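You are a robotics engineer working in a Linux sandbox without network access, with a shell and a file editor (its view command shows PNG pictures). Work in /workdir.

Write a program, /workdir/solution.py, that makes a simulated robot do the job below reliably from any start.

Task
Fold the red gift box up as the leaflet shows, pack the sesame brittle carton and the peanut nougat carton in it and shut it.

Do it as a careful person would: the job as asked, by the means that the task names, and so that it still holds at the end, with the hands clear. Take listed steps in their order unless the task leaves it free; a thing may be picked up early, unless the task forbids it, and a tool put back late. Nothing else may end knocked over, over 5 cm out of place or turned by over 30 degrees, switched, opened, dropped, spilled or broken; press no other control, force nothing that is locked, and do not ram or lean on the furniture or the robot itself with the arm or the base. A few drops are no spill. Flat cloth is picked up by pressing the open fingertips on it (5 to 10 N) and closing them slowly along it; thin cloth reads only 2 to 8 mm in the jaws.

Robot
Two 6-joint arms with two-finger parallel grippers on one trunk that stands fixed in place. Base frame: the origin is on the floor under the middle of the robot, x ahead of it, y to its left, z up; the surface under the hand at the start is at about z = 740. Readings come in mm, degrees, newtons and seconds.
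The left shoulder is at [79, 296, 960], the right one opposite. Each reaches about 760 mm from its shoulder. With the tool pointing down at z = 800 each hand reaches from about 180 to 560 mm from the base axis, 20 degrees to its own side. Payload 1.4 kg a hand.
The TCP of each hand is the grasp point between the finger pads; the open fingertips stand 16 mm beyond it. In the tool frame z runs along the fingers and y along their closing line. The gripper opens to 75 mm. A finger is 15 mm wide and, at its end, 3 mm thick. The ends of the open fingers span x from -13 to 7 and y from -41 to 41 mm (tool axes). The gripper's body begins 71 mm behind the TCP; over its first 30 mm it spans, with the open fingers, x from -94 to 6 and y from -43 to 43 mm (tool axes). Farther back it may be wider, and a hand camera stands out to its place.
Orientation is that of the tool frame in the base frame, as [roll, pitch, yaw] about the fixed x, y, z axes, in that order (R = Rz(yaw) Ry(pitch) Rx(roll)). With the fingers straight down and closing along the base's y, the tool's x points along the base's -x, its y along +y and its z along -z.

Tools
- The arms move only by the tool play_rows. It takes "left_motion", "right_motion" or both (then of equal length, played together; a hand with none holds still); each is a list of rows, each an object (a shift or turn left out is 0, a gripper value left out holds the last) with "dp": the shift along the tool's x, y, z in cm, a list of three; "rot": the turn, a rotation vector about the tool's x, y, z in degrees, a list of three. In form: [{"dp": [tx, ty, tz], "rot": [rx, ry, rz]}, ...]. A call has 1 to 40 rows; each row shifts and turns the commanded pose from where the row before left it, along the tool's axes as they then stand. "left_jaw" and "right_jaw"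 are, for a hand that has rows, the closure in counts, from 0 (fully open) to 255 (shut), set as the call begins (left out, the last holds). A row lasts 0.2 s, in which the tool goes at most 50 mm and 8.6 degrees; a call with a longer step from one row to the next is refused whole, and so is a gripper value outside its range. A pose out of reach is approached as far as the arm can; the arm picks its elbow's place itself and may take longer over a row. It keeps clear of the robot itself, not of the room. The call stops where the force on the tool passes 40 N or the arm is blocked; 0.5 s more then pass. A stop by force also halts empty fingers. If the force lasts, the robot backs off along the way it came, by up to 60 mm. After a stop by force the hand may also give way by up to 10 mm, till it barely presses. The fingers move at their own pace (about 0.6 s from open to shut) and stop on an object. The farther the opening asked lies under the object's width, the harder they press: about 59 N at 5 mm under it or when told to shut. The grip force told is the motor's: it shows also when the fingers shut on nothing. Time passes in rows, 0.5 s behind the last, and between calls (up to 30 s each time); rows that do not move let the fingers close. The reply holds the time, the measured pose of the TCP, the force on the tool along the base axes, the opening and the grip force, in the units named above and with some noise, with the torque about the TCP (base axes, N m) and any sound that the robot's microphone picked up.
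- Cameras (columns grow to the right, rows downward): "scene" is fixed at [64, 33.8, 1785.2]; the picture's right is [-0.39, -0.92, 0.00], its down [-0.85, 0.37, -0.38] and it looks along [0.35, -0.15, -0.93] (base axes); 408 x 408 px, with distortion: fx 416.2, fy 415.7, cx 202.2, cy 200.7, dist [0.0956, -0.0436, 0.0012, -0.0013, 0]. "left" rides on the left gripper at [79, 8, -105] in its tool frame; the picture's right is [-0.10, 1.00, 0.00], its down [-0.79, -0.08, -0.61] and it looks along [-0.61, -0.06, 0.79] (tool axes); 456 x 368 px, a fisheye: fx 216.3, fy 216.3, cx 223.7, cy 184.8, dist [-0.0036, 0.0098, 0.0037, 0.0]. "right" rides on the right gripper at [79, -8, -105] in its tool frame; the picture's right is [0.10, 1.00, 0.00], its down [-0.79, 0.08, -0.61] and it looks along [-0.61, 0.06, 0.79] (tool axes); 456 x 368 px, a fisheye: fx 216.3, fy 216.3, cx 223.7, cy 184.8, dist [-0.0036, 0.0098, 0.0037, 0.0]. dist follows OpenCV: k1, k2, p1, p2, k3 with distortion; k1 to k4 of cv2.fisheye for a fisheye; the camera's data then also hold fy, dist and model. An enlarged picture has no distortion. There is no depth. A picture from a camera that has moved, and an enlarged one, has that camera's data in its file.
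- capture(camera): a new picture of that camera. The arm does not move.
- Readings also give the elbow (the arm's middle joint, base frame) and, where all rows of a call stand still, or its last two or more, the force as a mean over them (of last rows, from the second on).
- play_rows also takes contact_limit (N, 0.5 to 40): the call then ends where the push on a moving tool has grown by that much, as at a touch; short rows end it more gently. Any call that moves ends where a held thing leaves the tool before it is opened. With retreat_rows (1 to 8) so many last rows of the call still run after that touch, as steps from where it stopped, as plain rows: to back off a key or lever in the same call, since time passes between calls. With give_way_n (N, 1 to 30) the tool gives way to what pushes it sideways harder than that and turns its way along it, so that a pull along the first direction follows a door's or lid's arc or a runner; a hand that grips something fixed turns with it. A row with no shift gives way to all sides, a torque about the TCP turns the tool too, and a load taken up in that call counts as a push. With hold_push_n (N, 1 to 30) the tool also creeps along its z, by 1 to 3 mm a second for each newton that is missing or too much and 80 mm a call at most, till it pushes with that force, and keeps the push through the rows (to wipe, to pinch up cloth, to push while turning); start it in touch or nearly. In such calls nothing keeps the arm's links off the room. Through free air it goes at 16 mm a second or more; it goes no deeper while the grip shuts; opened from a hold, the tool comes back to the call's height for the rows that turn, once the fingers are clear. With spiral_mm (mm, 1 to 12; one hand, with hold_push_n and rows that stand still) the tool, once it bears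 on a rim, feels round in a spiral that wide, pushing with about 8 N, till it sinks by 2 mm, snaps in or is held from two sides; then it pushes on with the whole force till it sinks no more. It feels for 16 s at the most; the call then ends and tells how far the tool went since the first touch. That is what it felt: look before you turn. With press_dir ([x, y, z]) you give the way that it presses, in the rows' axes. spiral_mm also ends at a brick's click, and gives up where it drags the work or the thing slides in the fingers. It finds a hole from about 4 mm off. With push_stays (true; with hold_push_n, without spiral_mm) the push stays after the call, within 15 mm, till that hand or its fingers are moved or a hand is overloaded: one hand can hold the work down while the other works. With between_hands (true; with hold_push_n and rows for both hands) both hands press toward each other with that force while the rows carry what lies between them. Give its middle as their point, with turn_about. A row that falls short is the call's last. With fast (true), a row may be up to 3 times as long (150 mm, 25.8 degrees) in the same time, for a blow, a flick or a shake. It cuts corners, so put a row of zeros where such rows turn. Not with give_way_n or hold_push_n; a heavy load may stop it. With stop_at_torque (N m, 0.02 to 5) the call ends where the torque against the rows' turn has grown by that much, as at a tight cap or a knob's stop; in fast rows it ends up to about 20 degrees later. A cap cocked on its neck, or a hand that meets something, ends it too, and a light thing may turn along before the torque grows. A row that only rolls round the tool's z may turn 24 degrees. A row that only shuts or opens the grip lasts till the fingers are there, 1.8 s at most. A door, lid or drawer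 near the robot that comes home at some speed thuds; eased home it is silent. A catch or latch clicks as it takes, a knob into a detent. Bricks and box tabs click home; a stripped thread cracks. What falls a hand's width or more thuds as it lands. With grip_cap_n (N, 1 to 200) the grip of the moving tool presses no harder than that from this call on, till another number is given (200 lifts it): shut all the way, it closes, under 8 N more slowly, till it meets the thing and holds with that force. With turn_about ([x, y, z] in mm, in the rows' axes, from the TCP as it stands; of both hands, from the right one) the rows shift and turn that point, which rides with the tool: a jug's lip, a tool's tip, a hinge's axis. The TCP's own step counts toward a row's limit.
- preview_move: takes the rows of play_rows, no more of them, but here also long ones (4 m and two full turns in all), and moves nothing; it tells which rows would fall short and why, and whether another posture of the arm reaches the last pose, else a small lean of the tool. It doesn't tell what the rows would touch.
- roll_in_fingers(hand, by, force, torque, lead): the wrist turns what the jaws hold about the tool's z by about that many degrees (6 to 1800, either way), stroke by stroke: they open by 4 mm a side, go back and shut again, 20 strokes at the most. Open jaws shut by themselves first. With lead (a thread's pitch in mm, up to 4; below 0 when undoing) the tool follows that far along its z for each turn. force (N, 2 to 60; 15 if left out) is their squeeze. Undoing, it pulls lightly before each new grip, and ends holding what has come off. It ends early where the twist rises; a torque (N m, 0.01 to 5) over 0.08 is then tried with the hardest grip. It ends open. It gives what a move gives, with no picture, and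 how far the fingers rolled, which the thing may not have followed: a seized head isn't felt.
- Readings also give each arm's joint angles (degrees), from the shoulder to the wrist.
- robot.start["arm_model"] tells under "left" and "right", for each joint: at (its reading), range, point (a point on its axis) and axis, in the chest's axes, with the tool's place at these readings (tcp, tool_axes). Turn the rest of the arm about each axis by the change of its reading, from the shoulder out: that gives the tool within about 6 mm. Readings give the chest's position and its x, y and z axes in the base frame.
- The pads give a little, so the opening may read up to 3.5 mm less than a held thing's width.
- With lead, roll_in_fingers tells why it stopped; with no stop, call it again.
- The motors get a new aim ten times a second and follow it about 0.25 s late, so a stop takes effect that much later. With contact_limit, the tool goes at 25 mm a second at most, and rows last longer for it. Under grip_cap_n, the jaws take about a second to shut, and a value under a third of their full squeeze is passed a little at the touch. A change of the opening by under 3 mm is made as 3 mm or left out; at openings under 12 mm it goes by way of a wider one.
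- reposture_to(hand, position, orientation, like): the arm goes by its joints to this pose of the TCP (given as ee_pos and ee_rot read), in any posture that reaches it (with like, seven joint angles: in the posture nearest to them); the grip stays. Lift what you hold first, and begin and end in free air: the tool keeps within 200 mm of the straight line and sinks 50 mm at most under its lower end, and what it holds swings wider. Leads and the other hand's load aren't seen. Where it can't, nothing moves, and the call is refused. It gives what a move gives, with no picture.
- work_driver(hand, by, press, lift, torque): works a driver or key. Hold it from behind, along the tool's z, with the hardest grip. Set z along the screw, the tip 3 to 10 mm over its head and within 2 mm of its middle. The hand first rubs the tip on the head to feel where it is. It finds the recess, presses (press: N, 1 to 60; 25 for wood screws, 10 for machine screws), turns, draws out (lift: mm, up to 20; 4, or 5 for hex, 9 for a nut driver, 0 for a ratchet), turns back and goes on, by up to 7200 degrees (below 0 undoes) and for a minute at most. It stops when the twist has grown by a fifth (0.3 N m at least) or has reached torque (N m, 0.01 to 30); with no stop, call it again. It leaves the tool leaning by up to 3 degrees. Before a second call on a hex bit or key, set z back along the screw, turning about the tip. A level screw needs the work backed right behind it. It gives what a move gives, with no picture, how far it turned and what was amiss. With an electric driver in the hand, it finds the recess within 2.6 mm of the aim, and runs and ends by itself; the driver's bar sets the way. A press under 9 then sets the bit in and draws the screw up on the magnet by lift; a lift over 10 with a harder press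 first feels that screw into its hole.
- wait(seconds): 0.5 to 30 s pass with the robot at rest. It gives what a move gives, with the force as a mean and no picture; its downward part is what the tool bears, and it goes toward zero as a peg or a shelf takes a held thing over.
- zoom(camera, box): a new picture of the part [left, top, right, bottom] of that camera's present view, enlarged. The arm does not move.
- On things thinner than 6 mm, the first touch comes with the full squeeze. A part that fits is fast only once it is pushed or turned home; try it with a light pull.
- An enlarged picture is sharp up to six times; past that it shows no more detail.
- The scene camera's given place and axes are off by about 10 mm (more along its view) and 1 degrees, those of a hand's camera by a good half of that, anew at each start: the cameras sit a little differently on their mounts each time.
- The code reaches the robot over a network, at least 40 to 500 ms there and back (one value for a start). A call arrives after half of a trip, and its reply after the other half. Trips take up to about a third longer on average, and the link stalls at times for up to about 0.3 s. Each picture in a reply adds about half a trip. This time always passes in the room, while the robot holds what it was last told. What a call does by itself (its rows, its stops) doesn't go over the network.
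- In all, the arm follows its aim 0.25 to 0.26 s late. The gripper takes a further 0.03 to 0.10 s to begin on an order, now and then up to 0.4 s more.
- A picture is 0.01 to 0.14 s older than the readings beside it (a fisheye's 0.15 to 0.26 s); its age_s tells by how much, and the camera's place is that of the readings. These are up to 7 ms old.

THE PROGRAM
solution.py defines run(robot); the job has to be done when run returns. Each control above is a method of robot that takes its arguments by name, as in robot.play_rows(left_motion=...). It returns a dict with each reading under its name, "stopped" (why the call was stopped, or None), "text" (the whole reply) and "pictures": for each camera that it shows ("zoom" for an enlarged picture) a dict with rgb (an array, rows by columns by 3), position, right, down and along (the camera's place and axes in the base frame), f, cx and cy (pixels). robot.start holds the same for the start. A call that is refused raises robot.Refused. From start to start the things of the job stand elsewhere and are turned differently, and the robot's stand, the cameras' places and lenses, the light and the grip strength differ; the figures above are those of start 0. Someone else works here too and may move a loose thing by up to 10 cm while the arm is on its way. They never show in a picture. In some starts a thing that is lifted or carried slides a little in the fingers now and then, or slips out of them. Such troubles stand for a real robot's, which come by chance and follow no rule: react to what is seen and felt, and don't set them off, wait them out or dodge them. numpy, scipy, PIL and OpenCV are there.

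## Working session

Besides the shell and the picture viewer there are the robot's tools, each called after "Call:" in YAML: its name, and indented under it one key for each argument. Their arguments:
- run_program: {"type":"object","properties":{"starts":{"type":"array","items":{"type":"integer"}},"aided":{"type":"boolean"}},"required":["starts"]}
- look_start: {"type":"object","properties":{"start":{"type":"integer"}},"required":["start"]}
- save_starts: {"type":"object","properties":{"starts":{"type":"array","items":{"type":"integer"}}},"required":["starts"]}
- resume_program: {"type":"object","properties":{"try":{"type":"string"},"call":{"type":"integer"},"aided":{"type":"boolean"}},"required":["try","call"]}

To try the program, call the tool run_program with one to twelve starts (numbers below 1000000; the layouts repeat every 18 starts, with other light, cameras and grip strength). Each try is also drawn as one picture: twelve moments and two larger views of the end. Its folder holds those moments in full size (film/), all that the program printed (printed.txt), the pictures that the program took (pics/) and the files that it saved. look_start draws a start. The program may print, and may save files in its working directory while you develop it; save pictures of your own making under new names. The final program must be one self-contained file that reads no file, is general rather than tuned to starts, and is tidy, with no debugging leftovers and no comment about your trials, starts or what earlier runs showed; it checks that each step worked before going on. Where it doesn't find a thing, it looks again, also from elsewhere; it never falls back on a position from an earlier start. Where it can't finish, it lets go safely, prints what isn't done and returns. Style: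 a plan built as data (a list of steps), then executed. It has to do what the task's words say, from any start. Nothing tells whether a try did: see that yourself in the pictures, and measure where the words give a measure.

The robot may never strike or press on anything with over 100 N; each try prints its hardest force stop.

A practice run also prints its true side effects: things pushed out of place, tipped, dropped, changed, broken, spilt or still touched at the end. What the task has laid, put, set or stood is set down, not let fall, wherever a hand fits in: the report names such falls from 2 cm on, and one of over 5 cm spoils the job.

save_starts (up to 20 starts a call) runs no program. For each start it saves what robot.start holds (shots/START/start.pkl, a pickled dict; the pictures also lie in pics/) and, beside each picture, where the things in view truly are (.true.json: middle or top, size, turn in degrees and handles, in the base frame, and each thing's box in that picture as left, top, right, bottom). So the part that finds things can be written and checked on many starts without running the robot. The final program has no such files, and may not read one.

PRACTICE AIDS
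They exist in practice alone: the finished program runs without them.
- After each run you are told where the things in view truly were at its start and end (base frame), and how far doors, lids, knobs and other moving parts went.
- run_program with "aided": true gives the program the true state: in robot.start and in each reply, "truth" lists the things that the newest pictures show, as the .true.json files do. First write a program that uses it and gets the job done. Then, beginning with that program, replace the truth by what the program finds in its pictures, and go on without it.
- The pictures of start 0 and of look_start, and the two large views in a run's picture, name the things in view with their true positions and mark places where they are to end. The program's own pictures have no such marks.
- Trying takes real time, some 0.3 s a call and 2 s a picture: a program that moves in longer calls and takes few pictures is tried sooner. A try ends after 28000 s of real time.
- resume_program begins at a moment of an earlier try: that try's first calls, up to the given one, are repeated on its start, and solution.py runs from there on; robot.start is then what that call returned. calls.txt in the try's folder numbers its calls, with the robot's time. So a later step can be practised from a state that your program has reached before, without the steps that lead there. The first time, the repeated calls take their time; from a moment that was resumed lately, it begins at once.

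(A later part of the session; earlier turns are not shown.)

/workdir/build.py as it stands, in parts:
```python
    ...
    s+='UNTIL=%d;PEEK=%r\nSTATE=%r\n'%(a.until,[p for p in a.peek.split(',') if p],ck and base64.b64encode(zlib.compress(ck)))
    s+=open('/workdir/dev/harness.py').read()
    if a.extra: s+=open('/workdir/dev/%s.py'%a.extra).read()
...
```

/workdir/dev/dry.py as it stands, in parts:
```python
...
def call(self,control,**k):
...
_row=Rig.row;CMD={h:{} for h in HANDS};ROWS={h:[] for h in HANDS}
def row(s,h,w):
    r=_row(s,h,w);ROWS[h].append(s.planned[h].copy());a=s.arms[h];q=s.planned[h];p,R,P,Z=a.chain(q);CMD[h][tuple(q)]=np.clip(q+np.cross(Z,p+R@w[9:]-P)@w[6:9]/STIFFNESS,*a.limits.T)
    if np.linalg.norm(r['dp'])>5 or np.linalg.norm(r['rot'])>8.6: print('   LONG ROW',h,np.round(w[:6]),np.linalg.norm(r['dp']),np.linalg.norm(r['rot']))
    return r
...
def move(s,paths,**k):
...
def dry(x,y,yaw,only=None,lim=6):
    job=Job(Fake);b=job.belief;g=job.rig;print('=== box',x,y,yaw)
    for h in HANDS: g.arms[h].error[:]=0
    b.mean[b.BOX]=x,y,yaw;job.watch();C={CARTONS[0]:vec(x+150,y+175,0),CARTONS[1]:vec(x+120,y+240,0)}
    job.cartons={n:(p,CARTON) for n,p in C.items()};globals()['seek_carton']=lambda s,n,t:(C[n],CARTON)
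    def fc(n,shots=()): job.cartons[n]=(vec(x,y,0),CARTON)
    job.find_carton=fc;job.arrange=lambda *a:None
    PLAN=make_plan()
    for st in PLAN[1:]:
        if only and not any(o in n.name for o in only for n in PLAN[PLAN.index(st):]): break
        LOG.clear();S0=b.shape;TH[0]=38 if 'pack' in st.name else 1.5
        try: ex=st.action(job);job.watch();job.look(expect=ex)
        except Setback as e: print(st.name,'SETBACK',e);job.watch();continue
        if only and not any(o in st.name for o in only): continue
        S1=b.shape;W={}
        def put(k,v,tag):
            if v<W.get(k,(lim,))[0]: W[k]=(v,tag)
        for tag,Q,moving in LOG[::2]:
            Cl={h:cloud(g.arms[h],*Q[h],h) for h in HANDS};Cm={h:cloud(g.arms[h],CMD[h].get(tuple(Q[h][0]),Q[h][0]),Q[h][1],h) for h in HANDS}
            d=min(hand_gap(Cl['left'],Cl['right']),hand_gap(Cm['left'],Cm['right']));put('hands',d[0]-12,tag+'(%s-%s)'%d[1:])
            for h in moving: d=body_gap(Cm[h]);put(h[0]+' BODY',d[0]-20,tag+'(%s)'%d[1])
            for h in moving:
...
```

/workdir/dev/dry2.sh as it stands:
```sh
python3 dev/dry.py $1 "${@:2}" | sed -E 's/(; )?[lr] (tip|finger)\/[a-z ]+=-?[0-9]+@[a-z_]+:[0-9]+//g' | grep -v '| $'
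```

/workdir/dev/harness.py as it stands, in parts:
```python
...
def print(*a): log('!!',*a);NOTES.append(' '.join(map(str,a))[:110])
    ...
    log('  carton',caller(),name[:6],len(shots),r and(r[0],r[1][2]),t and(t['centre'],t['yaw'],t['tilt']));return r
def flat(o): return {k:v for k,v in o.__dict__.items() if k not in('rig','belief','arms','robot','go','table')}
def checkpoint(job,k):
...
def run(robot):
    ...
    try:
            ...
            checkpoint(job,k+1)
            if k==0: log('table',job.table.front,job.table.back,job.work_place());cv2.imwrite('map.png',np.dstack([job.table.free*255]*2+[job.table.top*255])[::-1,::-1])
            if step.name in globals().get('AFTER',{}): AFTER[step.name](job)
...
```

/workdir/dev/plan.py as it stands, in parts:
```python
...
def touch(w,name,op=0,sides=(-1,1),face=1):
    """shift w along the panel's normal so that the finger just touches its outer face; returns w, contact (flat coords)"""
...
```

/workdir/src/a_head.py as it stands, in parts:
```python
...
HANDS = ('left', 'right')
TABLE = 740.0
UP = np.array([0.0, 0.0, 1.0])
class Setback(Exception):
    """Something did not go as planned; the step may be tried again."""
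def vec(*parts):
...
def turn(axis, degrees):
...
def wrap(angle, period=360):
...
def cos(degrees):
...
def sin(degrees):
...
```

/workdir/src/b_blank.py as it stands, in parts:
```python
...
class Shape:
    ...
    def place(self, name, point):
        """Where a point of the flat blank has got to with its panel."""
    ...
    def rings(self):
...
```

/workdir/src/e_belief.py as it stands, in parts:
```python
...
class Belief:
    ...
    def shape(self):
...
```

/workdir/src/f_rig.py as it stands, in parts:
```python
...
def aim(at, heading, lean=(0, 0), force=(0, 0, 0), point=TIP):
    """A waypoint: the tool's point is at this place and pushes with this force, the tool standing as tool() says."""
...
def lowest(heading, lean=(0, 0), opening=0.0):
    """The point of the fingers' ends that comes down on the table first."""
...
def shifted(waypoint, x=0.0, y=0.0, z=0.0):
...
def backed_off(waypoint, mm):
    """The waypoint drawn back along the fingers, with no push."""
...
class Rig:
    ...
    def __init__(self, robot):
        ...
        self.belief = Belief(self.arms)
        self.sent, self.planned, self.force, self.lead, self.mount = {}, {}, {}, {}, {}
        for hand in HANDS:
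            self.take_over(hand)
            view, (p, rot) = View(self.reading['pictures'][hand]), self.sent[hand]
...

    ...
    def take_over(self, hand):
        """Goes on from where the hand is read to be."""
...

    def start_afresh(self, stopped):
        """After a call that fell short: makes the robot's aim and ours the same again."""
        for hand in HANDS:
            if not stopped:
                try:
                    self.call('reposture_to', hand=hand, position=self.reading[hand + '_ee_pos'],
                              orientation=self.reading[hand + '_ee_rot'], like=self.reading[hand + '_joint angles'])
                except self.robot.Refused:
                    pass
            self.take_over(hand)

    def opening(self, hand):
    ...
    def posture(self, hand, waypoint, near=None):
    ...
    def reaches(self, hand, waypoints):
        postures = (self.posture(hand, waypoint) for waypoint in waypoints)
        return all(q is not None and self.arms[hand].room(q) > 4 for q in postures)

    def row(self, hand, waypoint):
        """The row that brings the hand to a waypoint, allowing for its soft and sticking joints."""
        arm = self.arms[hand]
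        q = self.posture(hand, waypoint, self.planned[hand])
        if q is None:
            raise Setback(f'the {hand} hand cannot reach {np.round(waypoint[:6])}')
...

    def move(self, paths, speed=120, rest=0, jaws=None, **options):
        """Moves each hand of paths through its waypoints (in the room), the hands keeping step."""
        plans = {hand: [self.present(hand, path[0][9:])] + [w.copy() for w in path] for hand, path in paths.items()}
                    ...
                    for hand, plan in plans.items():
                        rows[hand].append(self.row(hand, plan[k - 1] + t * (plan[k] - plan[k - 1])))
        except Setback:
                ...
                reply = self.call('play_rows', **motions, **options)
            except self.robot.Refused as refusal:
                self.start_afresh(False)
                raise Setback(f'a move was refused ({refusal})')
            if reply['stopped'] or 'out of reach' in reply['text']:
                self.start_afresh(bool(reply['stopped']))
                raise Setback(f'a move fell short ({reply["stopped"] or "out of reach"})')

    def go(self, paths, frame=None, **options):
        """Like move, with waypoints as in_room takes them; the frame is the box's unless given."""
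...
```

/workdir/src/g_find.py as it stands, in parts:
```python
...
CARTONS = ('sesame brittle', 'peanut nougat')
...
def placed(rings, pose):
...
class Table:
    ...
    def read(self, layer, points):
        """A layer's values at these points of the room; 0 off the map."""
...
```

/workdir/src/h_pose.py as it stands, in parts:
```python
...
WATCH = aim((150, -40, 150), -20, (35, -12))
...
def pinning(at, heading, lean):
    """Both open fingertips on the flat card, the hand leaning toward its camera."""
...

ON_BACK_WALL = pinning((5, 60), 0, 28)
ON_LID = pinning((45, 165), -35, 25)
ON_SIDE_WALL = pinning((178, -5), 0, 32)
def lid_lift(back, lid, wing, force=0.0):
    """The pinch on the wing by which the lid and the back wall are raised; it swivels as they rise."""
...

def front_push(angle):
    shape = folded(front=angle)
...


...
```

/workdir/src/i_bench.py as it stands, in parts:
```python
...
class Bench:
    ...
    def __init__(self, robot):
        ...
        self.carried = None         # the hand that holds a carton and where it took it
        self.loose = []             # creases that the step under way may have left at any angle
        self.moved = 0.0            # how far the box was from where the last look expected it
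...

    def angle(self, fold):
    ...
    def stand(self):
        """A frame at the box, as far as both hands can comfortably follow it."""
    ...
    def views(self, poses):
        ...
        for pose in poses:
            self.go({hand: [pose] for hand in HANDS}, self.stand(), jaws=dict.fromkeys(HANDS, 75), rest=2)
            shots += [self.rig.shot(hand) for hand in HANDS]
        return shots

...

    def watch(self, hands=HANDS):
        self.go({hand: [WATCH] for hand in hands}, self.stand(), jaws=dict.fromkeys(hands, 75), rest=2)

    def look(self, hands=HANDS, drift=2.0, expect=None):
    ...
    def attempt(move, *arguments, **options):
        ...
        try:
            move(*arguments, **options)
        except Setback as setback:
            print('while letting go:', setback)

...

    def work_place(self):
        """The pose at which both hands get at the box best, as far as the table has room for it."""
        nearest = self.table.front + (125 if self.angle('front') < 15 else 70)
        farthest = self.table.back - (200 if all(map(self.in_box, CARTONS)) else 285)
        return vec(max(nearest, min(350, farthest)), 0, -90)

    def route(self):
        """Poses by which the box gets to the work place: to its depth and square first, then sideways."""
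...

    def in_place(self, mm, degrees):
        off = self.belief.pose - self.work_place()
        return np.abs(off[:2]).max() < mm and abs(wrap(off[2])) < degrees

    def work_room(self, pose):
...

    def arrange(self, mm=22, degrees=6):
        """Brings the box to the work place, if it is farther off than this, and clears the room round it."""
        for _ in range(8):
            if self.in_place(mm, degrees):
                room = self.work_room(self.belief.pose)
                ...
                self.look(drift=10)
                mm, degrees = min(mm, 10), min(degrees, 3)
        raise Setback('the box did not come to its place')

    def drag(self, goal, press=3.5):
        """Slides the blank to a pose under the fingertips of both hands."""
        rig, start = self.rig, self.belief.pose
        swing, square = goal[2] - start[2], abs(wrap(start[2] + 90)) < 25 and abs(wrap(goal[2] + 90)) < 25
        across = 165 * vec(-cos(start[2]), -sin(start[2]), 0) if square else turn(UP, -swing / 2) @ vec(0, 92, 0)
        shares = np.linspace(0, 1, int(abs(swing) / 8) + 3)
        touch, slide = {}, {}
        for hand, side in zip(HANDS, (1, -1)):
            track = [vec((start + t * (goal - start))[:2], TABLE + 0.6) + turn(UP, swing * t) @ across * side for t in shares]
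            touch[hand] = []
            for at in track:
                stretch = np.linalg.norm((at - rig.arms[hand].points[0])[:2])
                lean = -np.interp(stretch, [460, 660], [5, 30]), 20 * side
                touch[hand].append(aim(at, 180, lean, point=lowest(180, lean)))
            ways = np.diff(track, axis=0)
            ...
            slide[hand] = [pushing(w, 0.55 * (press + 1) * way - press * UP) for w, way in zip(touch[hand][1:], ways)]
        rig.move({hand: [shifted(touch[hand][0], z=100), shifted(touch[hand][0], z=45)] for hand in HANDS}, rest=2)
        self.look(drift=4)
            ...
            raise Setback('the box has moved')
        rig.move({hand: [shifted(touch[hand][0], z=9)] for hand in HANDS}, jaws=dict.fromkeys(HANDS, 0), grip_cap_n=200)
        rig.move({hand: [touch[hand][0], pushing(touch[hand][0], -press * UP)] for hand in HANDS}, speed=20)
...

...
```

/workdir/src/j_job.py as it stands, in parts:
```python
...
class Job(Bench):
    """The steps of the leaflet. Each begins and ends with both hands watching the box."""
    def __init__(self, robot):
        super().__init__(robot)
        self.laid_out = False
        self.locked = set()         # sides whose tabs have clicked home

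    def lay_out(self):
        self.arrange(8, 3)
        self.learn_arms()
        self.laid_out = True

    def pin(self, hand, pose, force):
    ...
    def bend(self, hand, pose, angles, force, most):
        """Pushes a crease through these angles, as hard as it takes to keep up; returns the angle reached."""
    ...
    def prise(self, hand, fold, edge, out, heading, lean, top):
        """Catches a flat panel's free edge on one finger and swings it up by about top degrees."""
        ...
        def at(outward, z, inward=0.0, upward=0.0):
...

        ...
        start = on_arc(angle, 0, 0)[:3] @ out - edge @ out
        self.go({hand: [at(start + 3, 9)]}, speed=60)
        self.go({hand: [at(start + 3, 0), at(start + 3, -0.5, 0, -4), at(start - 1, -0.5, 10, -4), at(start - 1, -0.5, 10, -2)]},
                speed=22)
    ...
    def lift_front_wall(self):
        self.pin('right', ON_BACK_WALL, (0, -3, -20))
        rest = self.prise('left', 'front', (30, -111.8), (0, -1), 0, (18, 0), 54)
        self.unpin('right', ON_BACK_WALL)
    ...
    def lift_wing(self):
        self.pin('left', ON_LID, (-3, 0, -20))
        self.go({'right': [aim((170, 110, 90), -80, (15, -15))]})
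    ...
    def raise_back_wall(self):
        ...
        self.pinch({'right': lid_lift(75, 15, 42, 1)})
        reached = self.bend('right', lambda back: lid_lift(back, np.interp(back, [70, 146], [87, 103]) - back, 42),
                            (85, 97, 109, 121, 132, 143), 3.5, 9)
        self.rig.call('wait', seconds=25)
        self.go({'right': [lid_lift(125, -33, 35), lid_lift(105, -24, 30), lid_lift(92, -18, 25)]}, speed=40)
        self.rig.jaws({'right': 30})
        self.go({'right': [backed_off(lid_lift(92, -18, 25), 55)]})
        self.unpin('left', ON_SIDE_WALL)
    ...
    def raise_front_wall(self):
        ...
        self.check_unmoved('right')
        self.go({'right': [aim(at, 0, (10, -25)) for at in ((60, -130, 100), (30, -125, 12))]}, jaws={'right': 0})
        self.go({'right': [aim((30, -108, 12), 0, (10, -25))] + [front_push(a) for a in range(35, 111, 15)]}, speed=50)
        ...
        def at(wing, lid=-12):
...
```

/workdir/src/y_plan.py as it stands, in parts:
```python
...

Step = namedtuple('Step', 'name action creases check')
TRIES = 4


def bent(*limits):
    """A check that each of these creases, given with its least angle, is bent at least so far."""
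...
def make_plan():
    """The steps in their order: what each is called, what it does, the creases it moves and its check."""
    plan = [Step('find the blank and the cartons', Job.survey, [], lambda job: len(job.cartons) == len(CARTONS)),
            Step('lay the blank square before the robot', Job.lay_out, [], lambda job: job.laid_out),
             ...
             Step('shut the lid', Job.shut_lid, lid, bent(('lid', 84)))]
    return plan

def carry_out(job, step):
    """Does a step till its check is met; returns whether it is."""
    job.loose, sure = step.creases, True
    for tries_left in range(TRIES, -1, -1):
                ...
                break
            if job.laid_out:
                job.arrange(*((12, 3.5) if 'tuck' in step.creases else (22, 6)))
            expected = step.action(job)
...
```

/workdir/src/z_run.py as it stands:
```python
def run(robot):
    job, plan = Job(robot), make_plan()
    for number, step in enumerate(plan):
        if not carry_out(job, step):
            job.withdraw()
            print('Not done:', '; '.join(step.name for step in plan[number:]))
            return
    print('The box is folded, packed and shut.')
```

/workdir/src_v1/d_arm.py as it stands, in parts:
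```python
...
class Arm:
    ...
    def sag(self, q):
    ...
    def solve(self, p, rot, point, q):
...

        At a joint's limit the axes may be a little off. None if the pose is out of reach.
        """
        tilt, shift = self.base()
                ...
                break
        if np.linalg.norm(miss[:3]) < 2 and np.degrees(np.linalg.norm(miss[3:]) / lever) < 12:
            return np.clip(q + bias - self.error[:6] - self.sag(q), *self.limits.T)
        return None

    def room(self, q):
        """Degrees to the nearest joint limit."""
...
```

```bash
cd /workdir && python3 - <<'E'
import re
def sub(f,a,b,n=1):
    s=open('src/'+f).read();assert s.count(a)>=1,(f,a);open('src/'+f,'w').write(s.replace(a,b) if n==0 else s.replace(a,b,n))
# best-effort IK
sub('d_arm.py','''        At a joint's limit the axes may be a little off. None if the pose is out of reach.
''','''        Also returns whether the pose is reached; at a joint's limit the axes may be a little off.
''')
sub('d_arm.py','''        if np.linalg.norm(miss[:3]) < 2 and np.degrees(np.linalg.norm(miss[3:]) / lever) < 12:
            return np.clip(q + bias - self.error[:6] - self.sag(q), *self.limits.T)
        return None
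''','''        reached = np.linalg.norm(miss[:3]) < 2 and np.degrees(np.linalg.norm(miss[3:]) / lever) < 12
        return np.clip(q + bias - self.error[:6] - self.sag(q), *self.limits.T), reached
''')
sub('f_rig.py',"return all(q is not None and self.arms[hand].room(q) > 4 for q in postures)","return all(reached and self.arms[hand].room(q) > 4 for q, reached in postures)")
sub('f_rig.py','''    def row(self, hand, waypoint):''','''    def row(self, hand, waypoint, roughly):''')
sub('f_rig.py','''        q = self.posture(hand, waypoint, self.planned[hand])
        if q is None:''','''        q, reached = self.posture(hand, waypoint, self.planned[hand])
        if not reached and not roughly:''')
sub('f_rig.py','''    def move(self, paths, speed=120, rest=0, jaws=None, **options):
        """Moves each hand of paths through its waypoints (in the room), the hands keeping step."""''','''    def move(self, paths, speed=120, rest=0, jaws=None, roughly=False, **options):
        """Moves each hand of paths through its waypoints (in the room), the hands keeping step.

        With roughly, poses that the joints do not allow are approached as nearly as they do.
        """''')
sub('f_rig.py',"self.row(hand, plan[k - 1] + t * (plan[k] - plan[k - 1])))","self.row(hand, plan[k - 1] + t * (plan[k] - plan[k - 1]), roughly))")
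sub('f_rig.py','''    def start_afresh(self, stopped):
        """After a call that fell short: makes the robot's aim and ours the same again."""
        for hand in HANDS:
            if not stopped:
                try:
                    self.call('reposture_to', hand=hand, position=self.reading[hand + '_ee_pos'],
                              orientation=self.reading[hand + '_ee_rot'], like=self.reading[hand + '_joint angles'])
                except self.robot.Refused:
                    pass
            self.take_over(hand)
''','''    def start_afresh(self, hand):
        """Makes the robot's aim for a hand and ours the same again, which a move that falls short puts apart."""
        self.take_over(hand)
        try:
            self.call('reposture_to', hand=hand, position=self.reading[hand + '_ee_pos'],
                      orientation=self.reading[hand + '_ee_rot'], like=self.reading[hand + '_joint angles'])
            self.astray.discard(hand)
        except self.robot.Refused as refusal:
            print(f'the {hand} hand was not set afresh ({refusal})')
''')
sub('f_rig.py','''        self.sent, self.planned, self.force, self.lead, self.mount = {}, {}, {}, {}, {}
''','''        self.sent, self.planned, self.force, self.lead, self.mount = {}, {}, {}, {}, {}
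        self.astray = set()         # hands that the robot may aim elsewhere than they were sent
''')
sub('f_rig.py','''            except self.robot.Refused as refusal:
                self.start_afresh(False)
                raise Setback(f'a move was refused ({refusal})')
            if reply['stopped'] or 'out of reach' in reply['text']:
                self.start_afresh(bool(reply['stopped']))
                raise Setback(f'a move fell short ({reply["stopped"] or "out of reach"})')
''','''            except self.robot.Refused as refusal:
                reply = {'stopped': f'refused: {refusal}'}
            if reply['stopped'] or 'out of reach' in reply['text']:
                for hand in HANDS:
                    self.take_over(hand) if reply['stopped'] else self.start_afresh(hand)
                self.astray.update(HANDS)
                raise Setback(f'a move fell short ({reply["stopped"] or "out of reach"})')
''')
# bench
sub('i_bench.py','''    def watch(self, hands=HANDS):
        self.go({hand: [WATCH] for hand in hands}, self.stand(), jaws=dict.fromkeys(hands, 75), rest=2)
''','''    def watch(self, hands=HANDS, pose=WATCH):
        self.go({hand: [pose] for hand in hands}, self.stand(), jaws=dict.fromkeys(hands, 75), rest=2, roughly=True)
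        for hand in self.rig.astray.intersection(hands):
            self.rig.start_afresh(hand)
''')
sub('i_bench.py','''            self.go({hand: [pose] for hand in HANDS}, self.stand(), jaws=dict.fromkeys(HANDS, 75), rest=2)
            shots +=''','''            self.watch(pose=pose)
            shots +=''')
sub('i_bench.py','''            self.go({hand: [pose] for hand in HANDS}, self.stand(), jaws=dict.fromkeys(HANDS, 75), rest=2)
            try:''','''            self.watch(pose=pose)
            try:''')
sub('i_bench.py','''            move(*arguments, **options)
''','''            move(*arguments, roughly=True, **options)
''')
s=open('src/i_bench.py').read()
a=s.index("    def work_place(self):");b=s.index("    def route(self):")
s=s[:a]+'''    def work_place(self):
        """The pose at which the hands get at the box best for the step under way, as far as the table has room."""
        outline = np.vstack(placed(self.belief.shape.rings(), vec(0, 0, self.place.yaw)))
        farthest = self.table.back - outline[:, 0].max() - 12
        return vec(max(self.table.front + self.place.inset, min(self.place.x, farthest)), 0, self.place.yaw)

'''+s[b:]
s=s.replace('''    def in_place(self, mm, degrees):
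        off = self.belief.pose - self.work_place()
        return np.abs(off[:2]).max() < mm and abs(wrap(off[2])) < degrees
''','''    def in_place(self):
        off = self.belief.pose - self.work_place()
        return abs(off[0]) < self.place.slack and abs(off[1]) < 1.5 * self.place.slack and abs(wrap(off[2])) < self.place.slack / 3
''')
s=s.replace('''    def arrange(self, mm=22, degrees=6):
        """Brings the box to the work place, if it is farther off than this, and clears the room round it."""''','''    def arrange(self):
        """Brings the box to the work place and clears the room round it."""''').replace("if self.in_place(mm, degrees):","if self.in_place():").replace("                mm, degrees = min(mm, 10), min(degrees, 3)\n","")
s=s.replace('''        swing, square = goal[2] - start[2], abs(wrap(start[2] + 90)) < 25 and abs(wrap(goal[2] + 90)) < 25
        across = 165 * vec(-cos(start[2]), -sin(start[2]), 0) if square else turn(UP, -swing / 2) @ vec(0, 92, 0)
''','''        swing, flat = goal[2] - start[2], self.angle('back') < 15
        across = turn(UP, -swing / 2) @ vec(0, 92, 0) if flat else turn(UP, start[2]) @ vec(-170, 0, 0)
''').replace('''                lean = -np.interp(stretch, [460, 660], [5, 30]), 20 * side
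                touch[hand].append(aim(at, 180, lean, point=lowest(180, lean)))''','''                heading, lean = 180 - 80 * side, (-np.interp(stretch, [400, 660], [0, 30]), 24 * side)
                touch[hand].append(aim(at, heading, lean, point=lowest(heading, lean)))''')
s=s.replace('''shifted(touch[hand][0], z=45)] for hand in HANDS}, rest=2)''','''shifted(touch[hand][0], z=45)] for hand in HANDS}, rest=2,
                 jaws=dict.fromkeys(HANDS, 0), grip_cap_n=200)''').replace('''z=9)] for hand in HANDS}, jaws=dict.fromkeys(HANDS, 0), grip_cap_n=200)''','''z=9)] for hand in HANDS}, speed=80)''')
s=s.replace('''        self.loose = [] ''','''        self.place = None           # where the step under way needs the box
        self.loose = [] ''')
open('src/i_bench.py','w').write(s)
# job
sub('j_job.py','''        self.arrange(8, 3)
''','')
sub('j_job.py','''        self.laid_out = False
''','''        self.arms_known = False
''')
sub('j_job.py','''        self.laid_out = True
''','''        self.arms_known = True
''')
sub('j_job.py',"def lay_out(self):","def calibrate(self):")
sub('j_job.py','''(0, -3, -20))
        rest = self.prise('left', 'front', (30, -111.8), (0, -1), 0, (18, 0), 54)''','''(0, -3, -15))
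        rest = self.prise('left', 'front', (42, -111.8), (0, -1), 0, (30, 0), 54)''')
sub('j_job.py',"(-3, 0, -20))","(-3, 0, -15))")
sub('j_job.py','''at(start + 3, 9)]}, speed=60)
        self.go({hand: [at(start + 3, 0), at(start + 3, -0.5, 0, -4),''','''at(start + 6, 9)]}, speed=60)
        self.go({hand: [at(start + 6, 0), at(start + 6, -0.5, 0, -4),''')
sub('j_job.py','''        reached = self.bend('right', lambda back: lid_lift(back, np.interp(back, [70, 146], [87, 103]) - back, 42),
                            (85, 97, 109, 121, 132, 143), 3.5, 9)''','''        reached = self.bend('right', lid_push, (85, 97, 109, 121, 132, 143), 3.5, 9)''')
sub('j_job.py',"[lid_lift(125, -33, 35), lid_lift(105, -24, 30), lid_lift(92, -18, 25)]","[lid_lift(125, -33, 18), lid_lift(105, -24, 20), lid_lift(92, -18, 22)]")
sub('j_job.py',"backed_off(lid_lift(92, -18, 25), 55)","backed_off(lid_lift(92, -18, 22), 55)")
sub('j_job.py',"((60, -130, 100), (30, -125, 12))","((60, -122, 100), (30, -121, 40), (30, -119, 12))")
sub('h_pose.py','''def front_push(angle):''','''def lid_push(back):
    """The same pinch, keeping the lid about upright while the back wall leans into the box."""
    return lid_lift(back, np.interp(back, [70, 146], [87, 103]) - back, np.interp(back, [75, 109], [42, 17]))


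def front_push(angle):''')
sub('h_pose.py',"pinning((5, 60), 0, 28)","pinning((3, 60), 0, 34)")
s=open('src/y_plan.py').read()
s=s.replace("""Step = namedtuple('Step', 'name action creases check')
TRIES = 4
""","""Step = namedtuple('Step', 'name action place creases check')
Place = namedtuple('Place', 'x yaw inset slack')    # inset: the least distance from the table's front edge
ASKEW = Place(385, -120, 100, 12)                   # the front wall's end is clear of the robot's body
FAR = Place(390, -90, 62, 14)
NEAR = Place(352, -90, 62, 13)
TRIES = 4
""")
a=s.index("    plan = [Step(");b=s.index("    return plan")
s=s[:a]+'''    plan = [Step('find the blank and the cartons', Job.survey, None, [], lambda job: len(job.cartons) == len(CARTONS)),
            Step('learn how the arms stand', Job.calibrate, ASKEW, [], lambda job: job.arms_known),
            Step('lift the front wall', Job.lift_front_wall, ASKEW, ['front'], bent(('front', 21))),
            Step('lift a wing', Job.lift_wing, FAR, ['right wing'], bent(('right wing', 4))),
            Step('raise the back wall', Job.raise_back_wall, FAR, ['back', 'lid', 'right wing'], bent(('back', 78))),
            Step('raise the front wall', Job.raise_front_wall, FAR, ['front'], bent(('front', 78)))]
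    plan += [Step(f'fold the {side} {wall} ear in', partial(Job.fold_ear, hand=side, wall=wall), NEAR,
                  [f'{side} {wall} ear', wall], bent((f'{side} {wall} ear', 72)))
             for side in ('right', 'left') for wall in ('back', 'front')]
    plan += [Step('set the back wall upright', Job.straighten_back_wall, NEAR, ['back'], bent(('back', 82)))]
    plan += [Step(f'raise the {side} side wall', partial(Job.raise_side_wall, side=side), ABOUT_NEAR,
                  [side + ' outer', 'front'], bent((side + ' outer', 30))) for side in ('right', 'left')]
    plan += [Step(f'roll the {side} inner wall in', partial(Job.roll_inner_wall, side=side), ABOUT_NEAR,
                  [side + ' outer', side + ' top', side + ' inner'], partial(Job.stands_locked, side=side))
             for side in ('left', 'right')]
    plan += [Step(f'pack the {name} carton', partial(Job.pack, name=name), ABOUT_NEAR, [], partial(Job.in_box, name=name))
             for name in CARTONS]
    lid = ['lid', 'tuck', 'left wing', 'right wing']
    plan += [Step('fold the wings', Job.fold_wings, NEAR, lid, bent(('left wing', 42), ('right wing', 42))),
             Step('fold the tuck', Job.fold_tuck, NEAR, lid, bent(('tuck', 50))),
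             Step('lead the wings into the box', Job.enter_wings, NEAR, lid,
                  bent(('lid', 22), ('left wing', 75), ('right wing', 75))),
             Step('shut the lid', Job.shut_lid, ABOUT_NEAR, lid, bent(('lid', 84)))]
'''+s[b:]
s=s.replace("NEAR = Place(352, -90, 62, 13)\n","NEAR = Place(352, -90, 62, 13)\nABOUT_NEAR = NEAR._replace(slack=24)\n")
s=s.replace("    job.loose, sure = step.creases, True","    job.place, job.loose, sure = step.place, step.creases, True")
s=s.replace("""            if job.laid_out:
                job.arrange(*((12, 3.5) if 'tuck' in step.creases else (22, 6)))""","""            if step.place:
                job.arrange()""")
open('src/y_plan.py','w').write(s)
s=open('dev/dry.py').read()
s=s.replace("def row(s,h,w):\n    r=_row(s,h,w);","def row(s,h,w,ro):\n    r=_row(s,h,w,ro);")
s=s.replace("job.find_carton=fc;job.arrange=lambda *a:None","job.find_carton=fc")
s=s.replace("        try: ex=st.action(job)","""        try:
            if yaw==0:
                goal=vec(min(st.place.x,x+12*(st.place.yaw<-100)) if b.angle('back')<9 else st.place.x,y,st.place.yaw);goal[0]=max(goal[0],x-100+st.place.inset) if x>390 else goal[0]
                if np.abs(goal-b.pose).max()>1: job.drag(goal);b.mean[b.BOX]=goal;job.watch()
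            ex=st.action(job)""").replace("b.mean[b.BOX]=x,y,yaw;","b.mean[b.BOX]=x-40*(yaw==0),y,yaw or -94;")
open('dev/dry.py','w').write(s)
s=open('dev/harness.py').read()
s=s.replace(",job.work_place())",")")
open('dev/harness.py','w').write(s)
E
(for p in 298,0,0 400,0,0; do bash dev/dry2.sh $p > /tmp/d_$p.txt 2>&1 & done; wait); cat /tmp/d_*.txt; rm /tmp/d_*
```

```text
=== box 298.0 0.0 0.0
lift the front wall 88 | l BODY=-7@prise:1476(finger)
raise the front wall 117 | r plate/right wing=2@drag:1384
fold the right back ear in 148 | r plate/right wing=1@drag:1383; l plate/left wing=2@drag:1383
=== box 400.0 0.0 0.0
lift a wing 144 | hands=3@prise:1476(plate-finger)
fold the right back ear in 148 | r plate/right wing=2@drag:1383
fold the wings 113 | l J4=4@fold_wings:1662
```

```bash
cd /workdir && python3 - <<'E'
def sub(f,a,b,n=1):
    s=open('src/'+f).read();assert s.count(a)>=1,(f,a);open('src/'+f,'w').write(s.replace(a,b,n))
sub('y_plan.py',"Place(385, -120, 100, 12) ","Place(385, -128, 100, 12) ")
sub('h_pose.py',"pinning((45, 165), -35, 25)","pinning((48, 165), -35, 30)")
sub('i_bench.py','''        swing, flat = goal[2] - start[2], self.angle('back') < 15
        across = turn(UP, -swing / 2) @ vec(0, 92, 0) if flat else turn(UP, start[2]) @ vec(-170, 0, 0)
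''','''        swing, flat = goal[2] - start[2], self.angle('back') < 15
''')
sub('i_bench.py','''            track = [vec((start + t * (goal - start))[:2], TABLE + 0.6) + turn(UP, swing * t) @ across * side for t in shares]
''','''            spot = turn(UP, -swing / 2) @ vec(0, 92 * side, 0) if flat else turn(UP, start[2]) @ vec(-178 * side, -15, 0)
            track = [vec((start + t * (goal - start))[:2], TABLE + 0.6) + turn(UP, swing * t) @ spot for t in shares]
''')
sub('i_bench.py',"24 * side)","28 * side)")
s=open('dev/dry.py').read().replace("x+12*(","x+26*(");open('dev/dry.py','w').write(s)
E
(for p in 298,0,0 400,0,0; do bash dev/dry2.sh $p lift back > /tmp/d_$p.txt 2>&1 & done; wait); cat /tmp/d_*.txt; rm /tmp/d_*; python3 build.py dev --until 11
```

```text
=== box 298.0 0.0 0.0
=== box 400.0 0.0 0.0
```

Call:
run_program:
  starts: [1,14]
  aided: true

```text
start 1: the program ran to its end; ended at 214 s after 117 calls; force stops 0; side effects: none; picture: runs/059_start1/film.png
truly, at the start (base frame, mm): red gift box middle [292.0, -57.0, 741.0], turned -81.0 degrees; sesame brittle carton middle [280.0, 253.0, 749.0], turned -171.0 degrees; red gift box inside top [296.0, -56.0, 742.0], turned -81.0 degrees; peanut nougat carton middle [453.0, 182.0, 749.0], turned -118.0 degrees; green round plug middle [392.0, 368.0, 746.0], turned -90.0 degrees; red gift box front wall middle [211.0, -70.0, 741.0], turned to 0.0 degrees (shut 90.0, open 0.0); red gift box left inner wall middle [265.0, 110.0, 741.0], turned to 0.0 degrees (shut 90.0, open 0.0); red gift box left back ear middle [356.0, 54.0, 741.0], turned to 0.0 degrees (shut 90.0, open 0.0); red gift box left lid wing middle [440.0, 60.0, 741.0], turned to 0.0 degrees (shut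 90.0, open 0.0); red gift box right outer wall middle [309.0, -163.0, 741.0], turned to -0.0 degrees (shut 90.0, open 0.0); red gift box right front ear middle [228.0, -168.0, 741.0], turned to -0.0 degrees (shut 90.0, open 0.0); red gift box back wall middle [373.0, -44.0, 741.0], turned to -0.0 degrees (shut 90.0, open 0.0); green flat plug middle [391.0, 412.0, 745.0], turned -90.0 degrees; red gift box left wall top middle [270.0, 80.0, 741.0], turned to 0.0 degrees (shut 90.0, open 0.0); red gift box left outer wall middle [275.0, 49.0, 741.0], turned to -0.0 degrees (shut 90.0, open 0.0); red gift box left front ear middle [196.0, 28.0, 741.0], turned to -0.0 degrees (shut 90.0, open 0.0)
truly, at the end (base frame, mm): red gift box middle [345.0, -12.0, 741.0], turned -126.0 degrees; sesame brittle carton middle [280.0, 253.0, 749.0], turned -171.0 degrees; red gift box inside top [348.0, -15.0, 742.0], turned -126.0 degrees; peanut nougat carton middle [410.0, 270.0, 749.0], turned -150.0 degrees; red gift box left front ear middle [338.0, 116.0, 741.0], turned to 0.0 degrees (shut 90.0, open 0.0); red gift box right inner wall middle [244.0, -149.0, 741.0], turned to 0.0 degrees (shut 90.0, open 0.0); red gift box right wall top middle [262.0, -124.0, 741.0], turned to 0.1 degrees (shut 90.0, open 0.0); red gift box right outer wall middle [281.0, -99.0, 741.0], turned to 0.0 degrees (shut 90.0, open 0.0); red gift box right back ear middle [351.0, -140.0, 741.0], turned to 0.1 degrees (shut 90.0, open 0.0); red gift box left wall top middle [427.0, 99.0, 741.0], turned to 0.2 degrees (shut 90.0, open 0.0); red gift box left outer wall middle [408.0, 74.0, 741.0], turned to -0.0 degrees (shut 90.0, open 0.0); red gift box left inner wall middle [445.0, 124.0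, 741.0], turned to -0.0 degrees (shut 90.0, open 0.0); red gift box right front ear middle [220.0, -44.0, 741.0], turned to 0.1 degrees (shut 90.0, open 0.0); red gift box front wall middle [278.0, 36.0, 741.0], turned to -0.0 degrees (shut 90.0, open 0.0); red gift box right lid wing middle [423.0, -184.0, 741.0], turned to 0.0 degrees (shut 90.0, open 0.0); red gift box back wall middle [411.0, -61.0, 741.0], turned to -0.0 degrees (shut 90.0, open 0.0)
truly, parts that move: red gift box front wall turns from 90 (shut) to 0 (open) degrees: 0 at the start, 0 to 0.1 on the way, -0 at the end; red gift box left inner wall turns from 90 (shut) to 0 (open) degrees: 0 at the start, 0 to 0 on the way, -0 at the end; red gift box left back ear turns from 90 (shut) to 0 (open) degrees: 0 at the start, 0 to 0.1 on the way, 0.1 at the end; red gift box left lid wing turns from 90 (shut) to 0 (open) degrees: 0 at the start, 0 to 0 on the way, 0 at the end; red gift box right outer wall turns from 90 (shut) to 0 (open) degrees: -0 at the start, -0 to -0 on the way, 0 at the end; red gift box right front ear turns from 90 (shut) to 0 (open) degrees: -0 at the start, -0 to 0.1 on the way, 0.1 at the end; red gift box back wall turns from 90 (shut) to 0 (open) degrees: -0 at the start, -0 to -0 on the way, -0 at the end; red gift box left wall top turns from 90 (shut) to 0 (open) degrees: 0 at the start, 0 to 0.2 on the way, 0.2 at the end
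FAILED step 1 t=213 real=195 kl'%k,'wb'))
    ~~~~~~~~~~~^^^^^^^^^^^^^^^^^^^^^^^^^^^^^^^^^^^^^^^^^^^^^^^^^^^^^^^^^^^^^^^^^^^^^^^^^^^^^^^^^^^^^^^^^^^^^^^^^^^^^^^^^^^^^^^^^^^^^^^^^^^^^^^^^^^^^^^^^^^^^^^^^^^^^^^^^^^^^^^^^^^^^^^^^^
_pickle.PicklingError: Can't pickle <class '<run_path>.Place'>: import of module '<run_path>' failed

start 14: the program ran to its end; ended at 183 s after 117 calls; force stops 0; side effects: none; picture: runs/059_start14/film.png
truly, at the start (base frame, mm): red gift box middle [423.0, 9.0, 741.0], turned -83.0 degrees; sesame brittle carton middle [407.0, 272.0, 749.0], turned 161.0 degrees; red gift box inside top [427.0, 9.0, 742.0], turned -83.0 degrees; peanut nougat carton middle [515.0, 231.0, 749.0], turned -90.0 degrees; price ticket middle [436.0, -440.0, 768.0], turned -90.0 degrees; ticket rest middle [435.0, -440.0, 749.0], turned -90.0 degrees; catch cup middle [385.0, -549.0, 757.0], turned -82.0 degrees; wheel housing middle [515.0, -540.0, 783.0], turned -96.0 degrees; red gift box left inner wall middle [403.0, 177.0, 741.0], turned to 0.0 degrees (shut 90.0, open 0.0); red gift box left wall top middle [406.0, 147.0, 741.0], turned to 0.0 degrees (shut 90.0, open 0.0); red gift box left front ear middle [331.0, 98.0, 741.0], turned to -0.0 degrees (shut 90.0, open 0.0); red gift box left outer wall middle [410.0, 116.0, 741.0], turned to -0.0 degrees (shut 90.0, open 0.0); green lead middle [422.0, 440.0, 742.0]; dispenser stand middle [483.0, -680.0, 790.0], turned -90.0 degrees; red gift box left back ear middle [491.0, 117.0, 741.0], turned to 0.0 degrees (shut 90.0, open 0.0); red gift box front wall middle [342.0, -1.0, 741.0], turned to 0.0 degrees (shut 90.0, open 0.0)
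truly, at the end (base frame, mm): red gift box middle [385.0, -1.0, 741.0], turned -127.0 degrees; sesame brittle carton middle [407.0, 272.0, 749.0], turned 161.0 degrees; red gift box inside top [388.0, -4.0, 742.0], turned -127.0 degrees; peanut nougat carton middle [551.0, 269.0, 749.0], turned -30.0 degrees; red gift box right inner wall middle [283.0, -137.0, 741.0], turned to 0.0 degrees (shut 90.0, open 0.0); red gift box right wall top middle [302.0, -112.0, 741.0], turned to 0.4 degrees (shut 90.0, open 0.0); red gift box left front ear middle [380.0, 127.0, 741.0], turned to 0.1 degrees (shut 90.0, open 0.0); red gift box right outer wall middle [320.0, -87.0, 741.0], turned to 0.0 degrees (shut 90.0, open 0.0); red gift box right back ear middle [390.0, -129.0, 741.0], turned to 0.1 degrees (shut 90.0, open 0.0); red gift box left wall top middle [468.0, 110.0, 741.0], turned to 0.1 degrees (shut 90.0, open 0.0); red gift box left outer wall middle [449.0, 85.0, 741.0], turned to 0.0 degrees (shut 90.0, open 0.0); red gift box left inner wall middle [487.0, 135.0, 741.0], turned to 0.1 degrees (shut 90.0, open 0.0); red gift box right front ear middle [261.0, -32.0, 741.0], turned to 0.1 degrees (shut 90.0, open 0.0); red gift box front wall middle [319.0, 48.0, 741.0], turned to 0.0 degrees (shut 90.0, open 0.0); red gift box right lid wing middle [462.0, -174.0, 741.0], turned to 0.0 degrees (shut 90.0, open 0.0); red gift box back wall middle [451.0, -51.0, 741.0], turned to 0.0 degrees (shut 90.0, open 0.0)
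truly, parts that move: red gift box left inner wall turns from 90 (shut) to 0 (open) degrees: 0 at the start, 0 to 0.1 on the way, 0.1 at the end; red gift box left wall top turns from 90 (shut) to 0 (open) degrees: 0 at the start, 0 to 0.1 on the way, 0.1 at the end; red gift box left front ear turns from 90 (shut) to 0 (open) degrees: -0 at the start, -0 to 0.1 on the way, 0.1 at the end; red gift box left outer wall turns from 90 (shut) to 0 (open) degrees: -0 at the start, -0 to -0 on the way, 0 at the end; red gift box left back ear turns from 90 (shut) to 0 (open) degrees: 0 at the start, 0 to 0.1 on the way, 0.1 at the end; red gift box front wall turns from 90 (shut) to 0 (open) degrees: 0 at the start, 0 to 0.1 on the way, 0 at the end; red gift box right front ear turns from 90 (shut) to 0 (open) degrees: -0 at the start, -0 to 0.1 on the way, 0.1 at the end; red gift box right inner wall turns from 90 (shut) to 0 (open) degrees: 0 at the start, 0 to 0 on the way, 0 at the end
FAILED step 1 t=183 real=174 kl'%k,'wb'))
    ~~~~~~~~~~~^^^^^^^^^^^^^^^^^^^^^^^^^^^^^^^^^^^^^^^^^^^^^^^^^^^^^^^^^^^^^^^^^^^^^^^^^^^^^^^^^^^^^^^^^^^^^^^^^^^^^^^^^^^^^^^^^^^^^^^^^^^^^^^^^^^^^^^^^^^^^^^^^^^^^^^^^^^^^^^^^^^^^^^^^^
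_pickle.PicklingError: Can't pickle <class '<run_path>.Place'>: import of module '<run_path>' failed
```

```bash
cd /workdir && sed -i "s/'robot','go','table')/'robot','go','table','place')/" dev/harness.py && python3 build.py dev && grep -v "  mv " runs/059_start1/log.txt | cut -c1-150 | head -24
```

```text
   0    0 STEP 0 find the blank and the cartons
  13   15   look learn_arms:1121<survey:1106 l 1.00 [279.4 -59.9 279.7] (292 -57 -81) 
  15   20   look learn_arms:1121<survey:1106 l 1.00 [280.1 -58.9 279.7] (292 -57 -81) 
  17   26   look learn_arms:1121<survey:1106 l 0.82 [280.6 -60.2 279.8] (292 -57 -81) 
  19   30   look learn_arms:1121<survey:1106 l 1.00 [280.4 -59.4 279.7] (292 -57 -81) 
  24   38   look learn_arms:1121<survey:1106 r 0.99 [277.4 -59.3 279.7] (292 -57 -81) 
  26   42   look learn_arms:1121<survey:1106 r 0.99 [276.5 -55.1 279.6] (292 -57 -81) 
  28   48   look learn_arms:1121<survey:1106 r 0.95 [276.7 -55.8 279.4] (292 -57 -81) 
  30   53   look learn_arms:1121<survey:1106 r 0.99 [278.4 -55.6 279.5] (292 -57 -81) 
  33   58   carton find_carton:1172<survey:1110 sesame 12 (array([ 262.1,  250.7, -169.7]), np.float64(18.0)) ([280.0, 253.0, 749.0], -171.0, 0)
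  33   58   carton find_carton:1172<survey:1110 peanut 12 (array([436.4, 182. ,  62.7]), np.float64(18.0)) ([453.0, 182.0, 749.0], -118.0, 0)
  36   60   look  lr 0.98 [276.2 -56.8 279.5] (292 -57 -81) 
  36   60 table 128.0 584.0
  36   60 STEP 1 learn how the arms stand
  40   74   carton take:1239<clear:1310 peanut 1 (array([434.9, 182.2,  62.5]), np.float64(18.0)) ([453.0, 182.0, 749.0], -118.0, 0)
  42   83   carton take:1239<clear:1310 peanut 1 (array([438.7, 183.3,  62.7]), np.float64(18.0)) ([453.0, 182.0, 749.0], -118.0, 0)
  53  102   carton find_carton:1172<set_down:1275 peanut 1 (array([ 396.5,  271. , -150.1]), np.float64(18.0)) ([410.0, 270.0, 749.0], -150.0, 0)
  57  109   look arrange:1352 lr 0.98 [276.  -56.4 279.4] (292 -57 -81) 
  60  113   look drag:1379<arrange:1354 lr 0.97 [277.4 -56.6 279.7] (292 -57 -81) 
  67  126   look arrange:1357 lr 0.98 [321.1 -56.1 268.5] (337 -56 -92) 
  69  126   look arrange:1352 lr 0.98 [321.1 -56.1 268.5] (337 -56 -92) 
  72  131   look drag:1379<arrange:1354 lr 0.98 [321.8 -56.3 268.6] (337 -56 -92) 
  79  144   look arrange:1357 lr 0.99 [327.7 -59.9 236.2] (343 -61 -124) 
  81  144   look arrange:1352 lr 0.99 [327.8 -59.9 236.2] (343 -61 -124) 
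```

Call:
run_program:
  starts: [1,14]
  aided: true

```text
start 1: the program ran to its end; ended at 346 s after 181 calls; force stops 1, the hardest at 40 N; side effects: none; picture: runs/060_start1/film.png
truly, at the start (base frame, mm): red gift box middle [292.0, -57.0, 741.0], turned -81.0 degrees; sesame brittle carton middle [280.0, 253.0, 749.0], turned -171.0 degrees; red gift box inside top [296.0, -56.0, 742.0], turned -81.0 degrees; peanut nougat carton middle [453.0, 182.0, 749.0], turned -118.0 degrees; green round plug middle [392.0, 368.0, 746.0], turned -90.0 degrees; red gift box front wall middle [211.0, -70.0, 741.0], turned to 0.0 degrees (shut 90.0, open 0.0); red gift box left inner wall middle [265.0, 110.0, 741.0], turned to 0.0 degrees (shut 90.0, open 0.0); red gift box left back ear middle [356.0, 54.0, 741.0], turned to 0.0 degrees (shut 90.0, open 0.0); red gift box left lid wing middle [440.0, 60.0, 741.0], turned to 0.0 degrees (shut 90.0, open 0.0); red gift box right outer wall middle [309.0, -163.0, 741.0], turned to -0.0 degrees (shut 90.0, open 0.0); red gift box right front ear middle [228.0, -168.0, 741.0], turned to -0.0 degrees (shut 90.0, open 0.0); red gift box back wall middle [373.0, -44.0, 741.0], turned to -0.0 degrees (shut 90.0, open 0.0); green flat plug middle [391.0, 412.0, 745.0], turned -90.0 degrees; red gift box left wall top middle [270.0, 80.0, 741.0], turned to 0.0 degrees (shut 90.0, open 0.0); red gift box left outer wall middle [275.0, 49.0, 741.0], turned to -0.0 degrees (shut 90.0, open 0.0); red gift box left front ear middle [196.0, 28.0, 741.0], turned to -0.0 degrees (shut 90.0, open 0.0)
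truly, at the end (base frame, mm): red gift box middle [356.0, -1.0, 741.0], turned -127.0 degrees; sesame brittle carton middle [280.0, 253.0, 749.0], turned -171.0 degrees; red gift box inside top [359.0, -4.0, 742.0], turned -127.0 degrees; peanut nougat carton middle [410.0, 272.0, 749.0], turned -150.0 degrees; red gift box right inner wall middle [255.0, -138.0, 741.0], turned to 0.0 degrees (shut 90.0, open 0.0); red gift box left front ear middle [350.0, 127.0, 741.0], turned to 0.0 degrees (shut 90.0, open 0.0); red gift box right wall top middle [274.0, -113.0, 741.0], turned to 0.1 degrees (shut 90.0, open 0.0); red gift box right outer wall middle [292.0, -88.0, 741.0], turned to 0.1 degrees (shut 90.0, open 0.0); red gift box right back ear middle [362.0, -129.0, 741.0], turned to 0.3 degrees (shut 90.0, open 0.0); red gift box left wall top middle [439.0, 110.0, 741.0], turned to 0.4 degrees (shut 90.0, open 0.0); red gift box left outer wall middle [420.0, 85.0, 741.0], turned to 0.1 degrees (shut 90.0, open 0.0); red gift box left inner wall middle [457.0, 135.0, 741.0], turned to -0.0 degrees (shut 90.0, open 0.0); red gift box right front ear middle [232.0, -33.0, 741.0], turned to 0.1 degrees (shut 90.0, open 0.0); red gift box front wall middle [290.0, 47.0, 741.0], turned to -0.0 degrees (shut 90.0, open 0.0); red gift box right lid wing middle [434.0, -173.0, 741.0], turned to 0.1 degrees (shut 90.0, open 0.0); red gift box back wall middle [423.0, -51.0, 741.0], turned to -0.0 degrees (shut 90.0, open 0.0)
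truly, parts that move: red gift box front wall turns from 90 (shut) to 0 (open) degrees: 0 at the start, 0 to 0.1 on the way, -0 at the end; red gift box left inner wall turns from 90 (shut) to 0 (open) degrees: 0 at the start, 0 to 0 on the way, -0 at the end; red gift box left back ear turns from 90 (shut) to 0 (open) degrees: 0 at the start, 0 to 0.4 on the way, 0.4 at the end; red gift box left lid wing turns from 90 (shut) to 0 (open) degrees: 0 at the start, 0 to 0.1 on the way, 0.1 at the end; red gift box right outer wall turns from 90 (shut) to 0 (open) degrees: -0 at the start, -0 to 0.1 on the way, 0.1 at the end; red gift box right front ear turns from 90 (shut) to 0 (open) degrees: -0 at the start, -0 to 0.1 on the way, 0.1 at the end; red gift box back wall turns from 90 (shut) to 0 (open) degrees: -0 at the start, -0 to -0 on the way, -0 at the end; red gift box left wall top turns from 90 (shut) to 0 (open) degrees: 0 at the start, 0 to 0.6 on the way, 0.4 at the end
FAILED step 2 t=345 real=303 lift the front wall: a move fell short (stopped in row 10 (right hand): the force on the tool passed its limit | again 2 | again 2 | again 2

start 14: the program ran to its end; ended at 449 s after 275 calls; force stops 0; side effects: none; picture: runs/060_start14/film.png
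truly, at the start (base frame, mm): red gift box middle [423.0, 9.0, 741.0], turned -83.0 degrees; sesame brittle carton middle [407.0, 272.0, 749.0], turned 161.0 degrees; red gift box inside top [427.0, 9.0, 742.0], turned -83.0 degrees; peanut nougat carton middle [515.0, 231.0, 749.0], turned -90.0 degrees; price ticket middle [436.0, -440.0, 768.0], turned -90.0 degrees; ticket rest middle [435.0, -440.0, 749.0], turned -90.0 degrees; catch cup middle [385.0, -549.0, 757.0], turned -82.0 degrees; wheel housing middle [515.0, -540.0, 783.0], turned -96.0 degrees; red gift box left inner wall middle [403.0, 177.0, 741.0], turned to 0.0 degrees (shut 90.0, open 0.0); red gift box left wall top middle [406.0, 147.0, 741.0], turned to 0.0 degrees (shut 90.0, open 0.0); red gift box left front ear middle [331.0, 98.0, 741.0], turned to -0.0 degrees (shut 90.0, open 0.0); red gift box left outer wall middle [410.0, 116.0, 741.0], turned to -0.0 degrees (shut 90.0, open 0.0); green lead middle [422.0, 440.0, 742.0]; dispenser stand middle [483.0, -680.0, 790.0], turned -90.0 degrees; red gift box left back ear middle [491.0, 117.0, 741.0], turned to 0.0 degrees (shut 90.0, open 0.0); red gift box front wall middle [342.0, -1.0, 741.0], turned to 0.0 degrees (shut 90.0, open 0.0)
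truly, at the end (base frame, mm): red gift box middle [374.0, 4.0, 741.0], turned -94.0 degrees; sesame brittle carton middle [409.0, 313.0, 749.0], turned -180.0 degrees; red gift box inside top [378.0, 4.0, 742.0], turned -94.0 degrees; peanut nougat carton middle [551.0, 266.0, 749.0], turned -29.0 degrees; red gift box right front ear middle [289.0, -89.0, 754.0], turned to 0.1 degrees (shut 90.0, open 0.0); red gift box right wall top middle [364.0, -134.0, 741.0], turned to -0.2 degrees (shut 90.0, open 0.0); red gift box right inner wall middle [362.0, -165.0, 741.0], turned to 0.2 degrees (shut 90.0, open 0.0); red gift box left front ear middle [303.0, 109.0, 754.0], turned to 1.1 degrees (shut 90.0, open 0.0); red gift box left inner wall middle [385.0, 174.0, 741.0], turned to 0.1 degrees (shut 90.0, open 0.0); red gift box right outer wall middle [366.0, -103.0, 741.0], turned to 0.0 degrees (shut 90.0, open 0.0); red gift box left wall top middle [383.0, 143.0, 741.0], turned to -0.0 degrees (shut 90.0, open 0.0); red gift box left outer wall middle [381.0, 112.0, 741.0], turned to -0.0 degrees (shut 90.0, open 0.0); red gift box right back ear middle [443.0, -100.0, 757.0], turned to 0.1 degrees (shut 90.0, open 0.0); red gift box right lid wing middle [494.0, -94.0, 822.0], turned to 20.3 degrees (shut 90.0, open 0.0); red gift box left back ear middle [456.0, 98.0, 757.0], turned to 0.2 degrees (shut 90.0, open 0.0); red gift box left lid wing middle [512.0, 87.0, 818.0], turned to 0.4 degrees (shut 90.0, open 0.0)
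truly, parts that move: red gift box left inner wall turns from 90 (shut) to 0 (open) degrees: 0 at the start, 0 to 0.8 on the way, 0.1 at the end; red gift box left wall top turns from 90 (shut) to 0 (open) degrees: 0 at the start, -0.7 to 1.4 on the way, -0 at the end; red gift box left front ear turns from 90 (shut) to 0 (open) degrees: -0 at the start, -0 to 2.1 on the way, 1.1 at the end; red gift box left outer wall turns from 90 (shut) to 0 (open) degrees: -0 at the start, -1.5 to 4.5 on the way, -0 at the end; red gift box left back ear turns from 90 (shut) to 0 (open) degrees: 0 at the start, 0 to 1.5 on the way, 0.2 at the end; red gift box front wall turns from 90 (shut) to 0 (open) degrees: 0 at the start, 0 to 60 on the way, 28.2 at the end; red gift box right front ear turns from 90 (shut) to 0 (open) degrees: -0 at the start, -0 to 0.1 on the way, 0.1 at the end; red gift box right inner wall turns from 90 (shut) to 0 (open) degrees: 0 at the start, 0 to 0.2 on the way, 0.2 at the end
FAILED step 4 t=448 real=445 again 2 | raise the back wall: a move fell short (stopped in row 2 (right hand): the arm was blocked; the commanded pose | again 4 | raise the back wall: the right hand cannot reach [ 407. -145.  776.  354.  -12.  -80.] | again 4 | raise the back wall: the right hand cannot reach [ 427. -113.  849.  293.   39.  -19.] | again 4 | raise the back wall: the right hand cannot reach [ 427. -113.  849.  294.   39.  -18.]
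```

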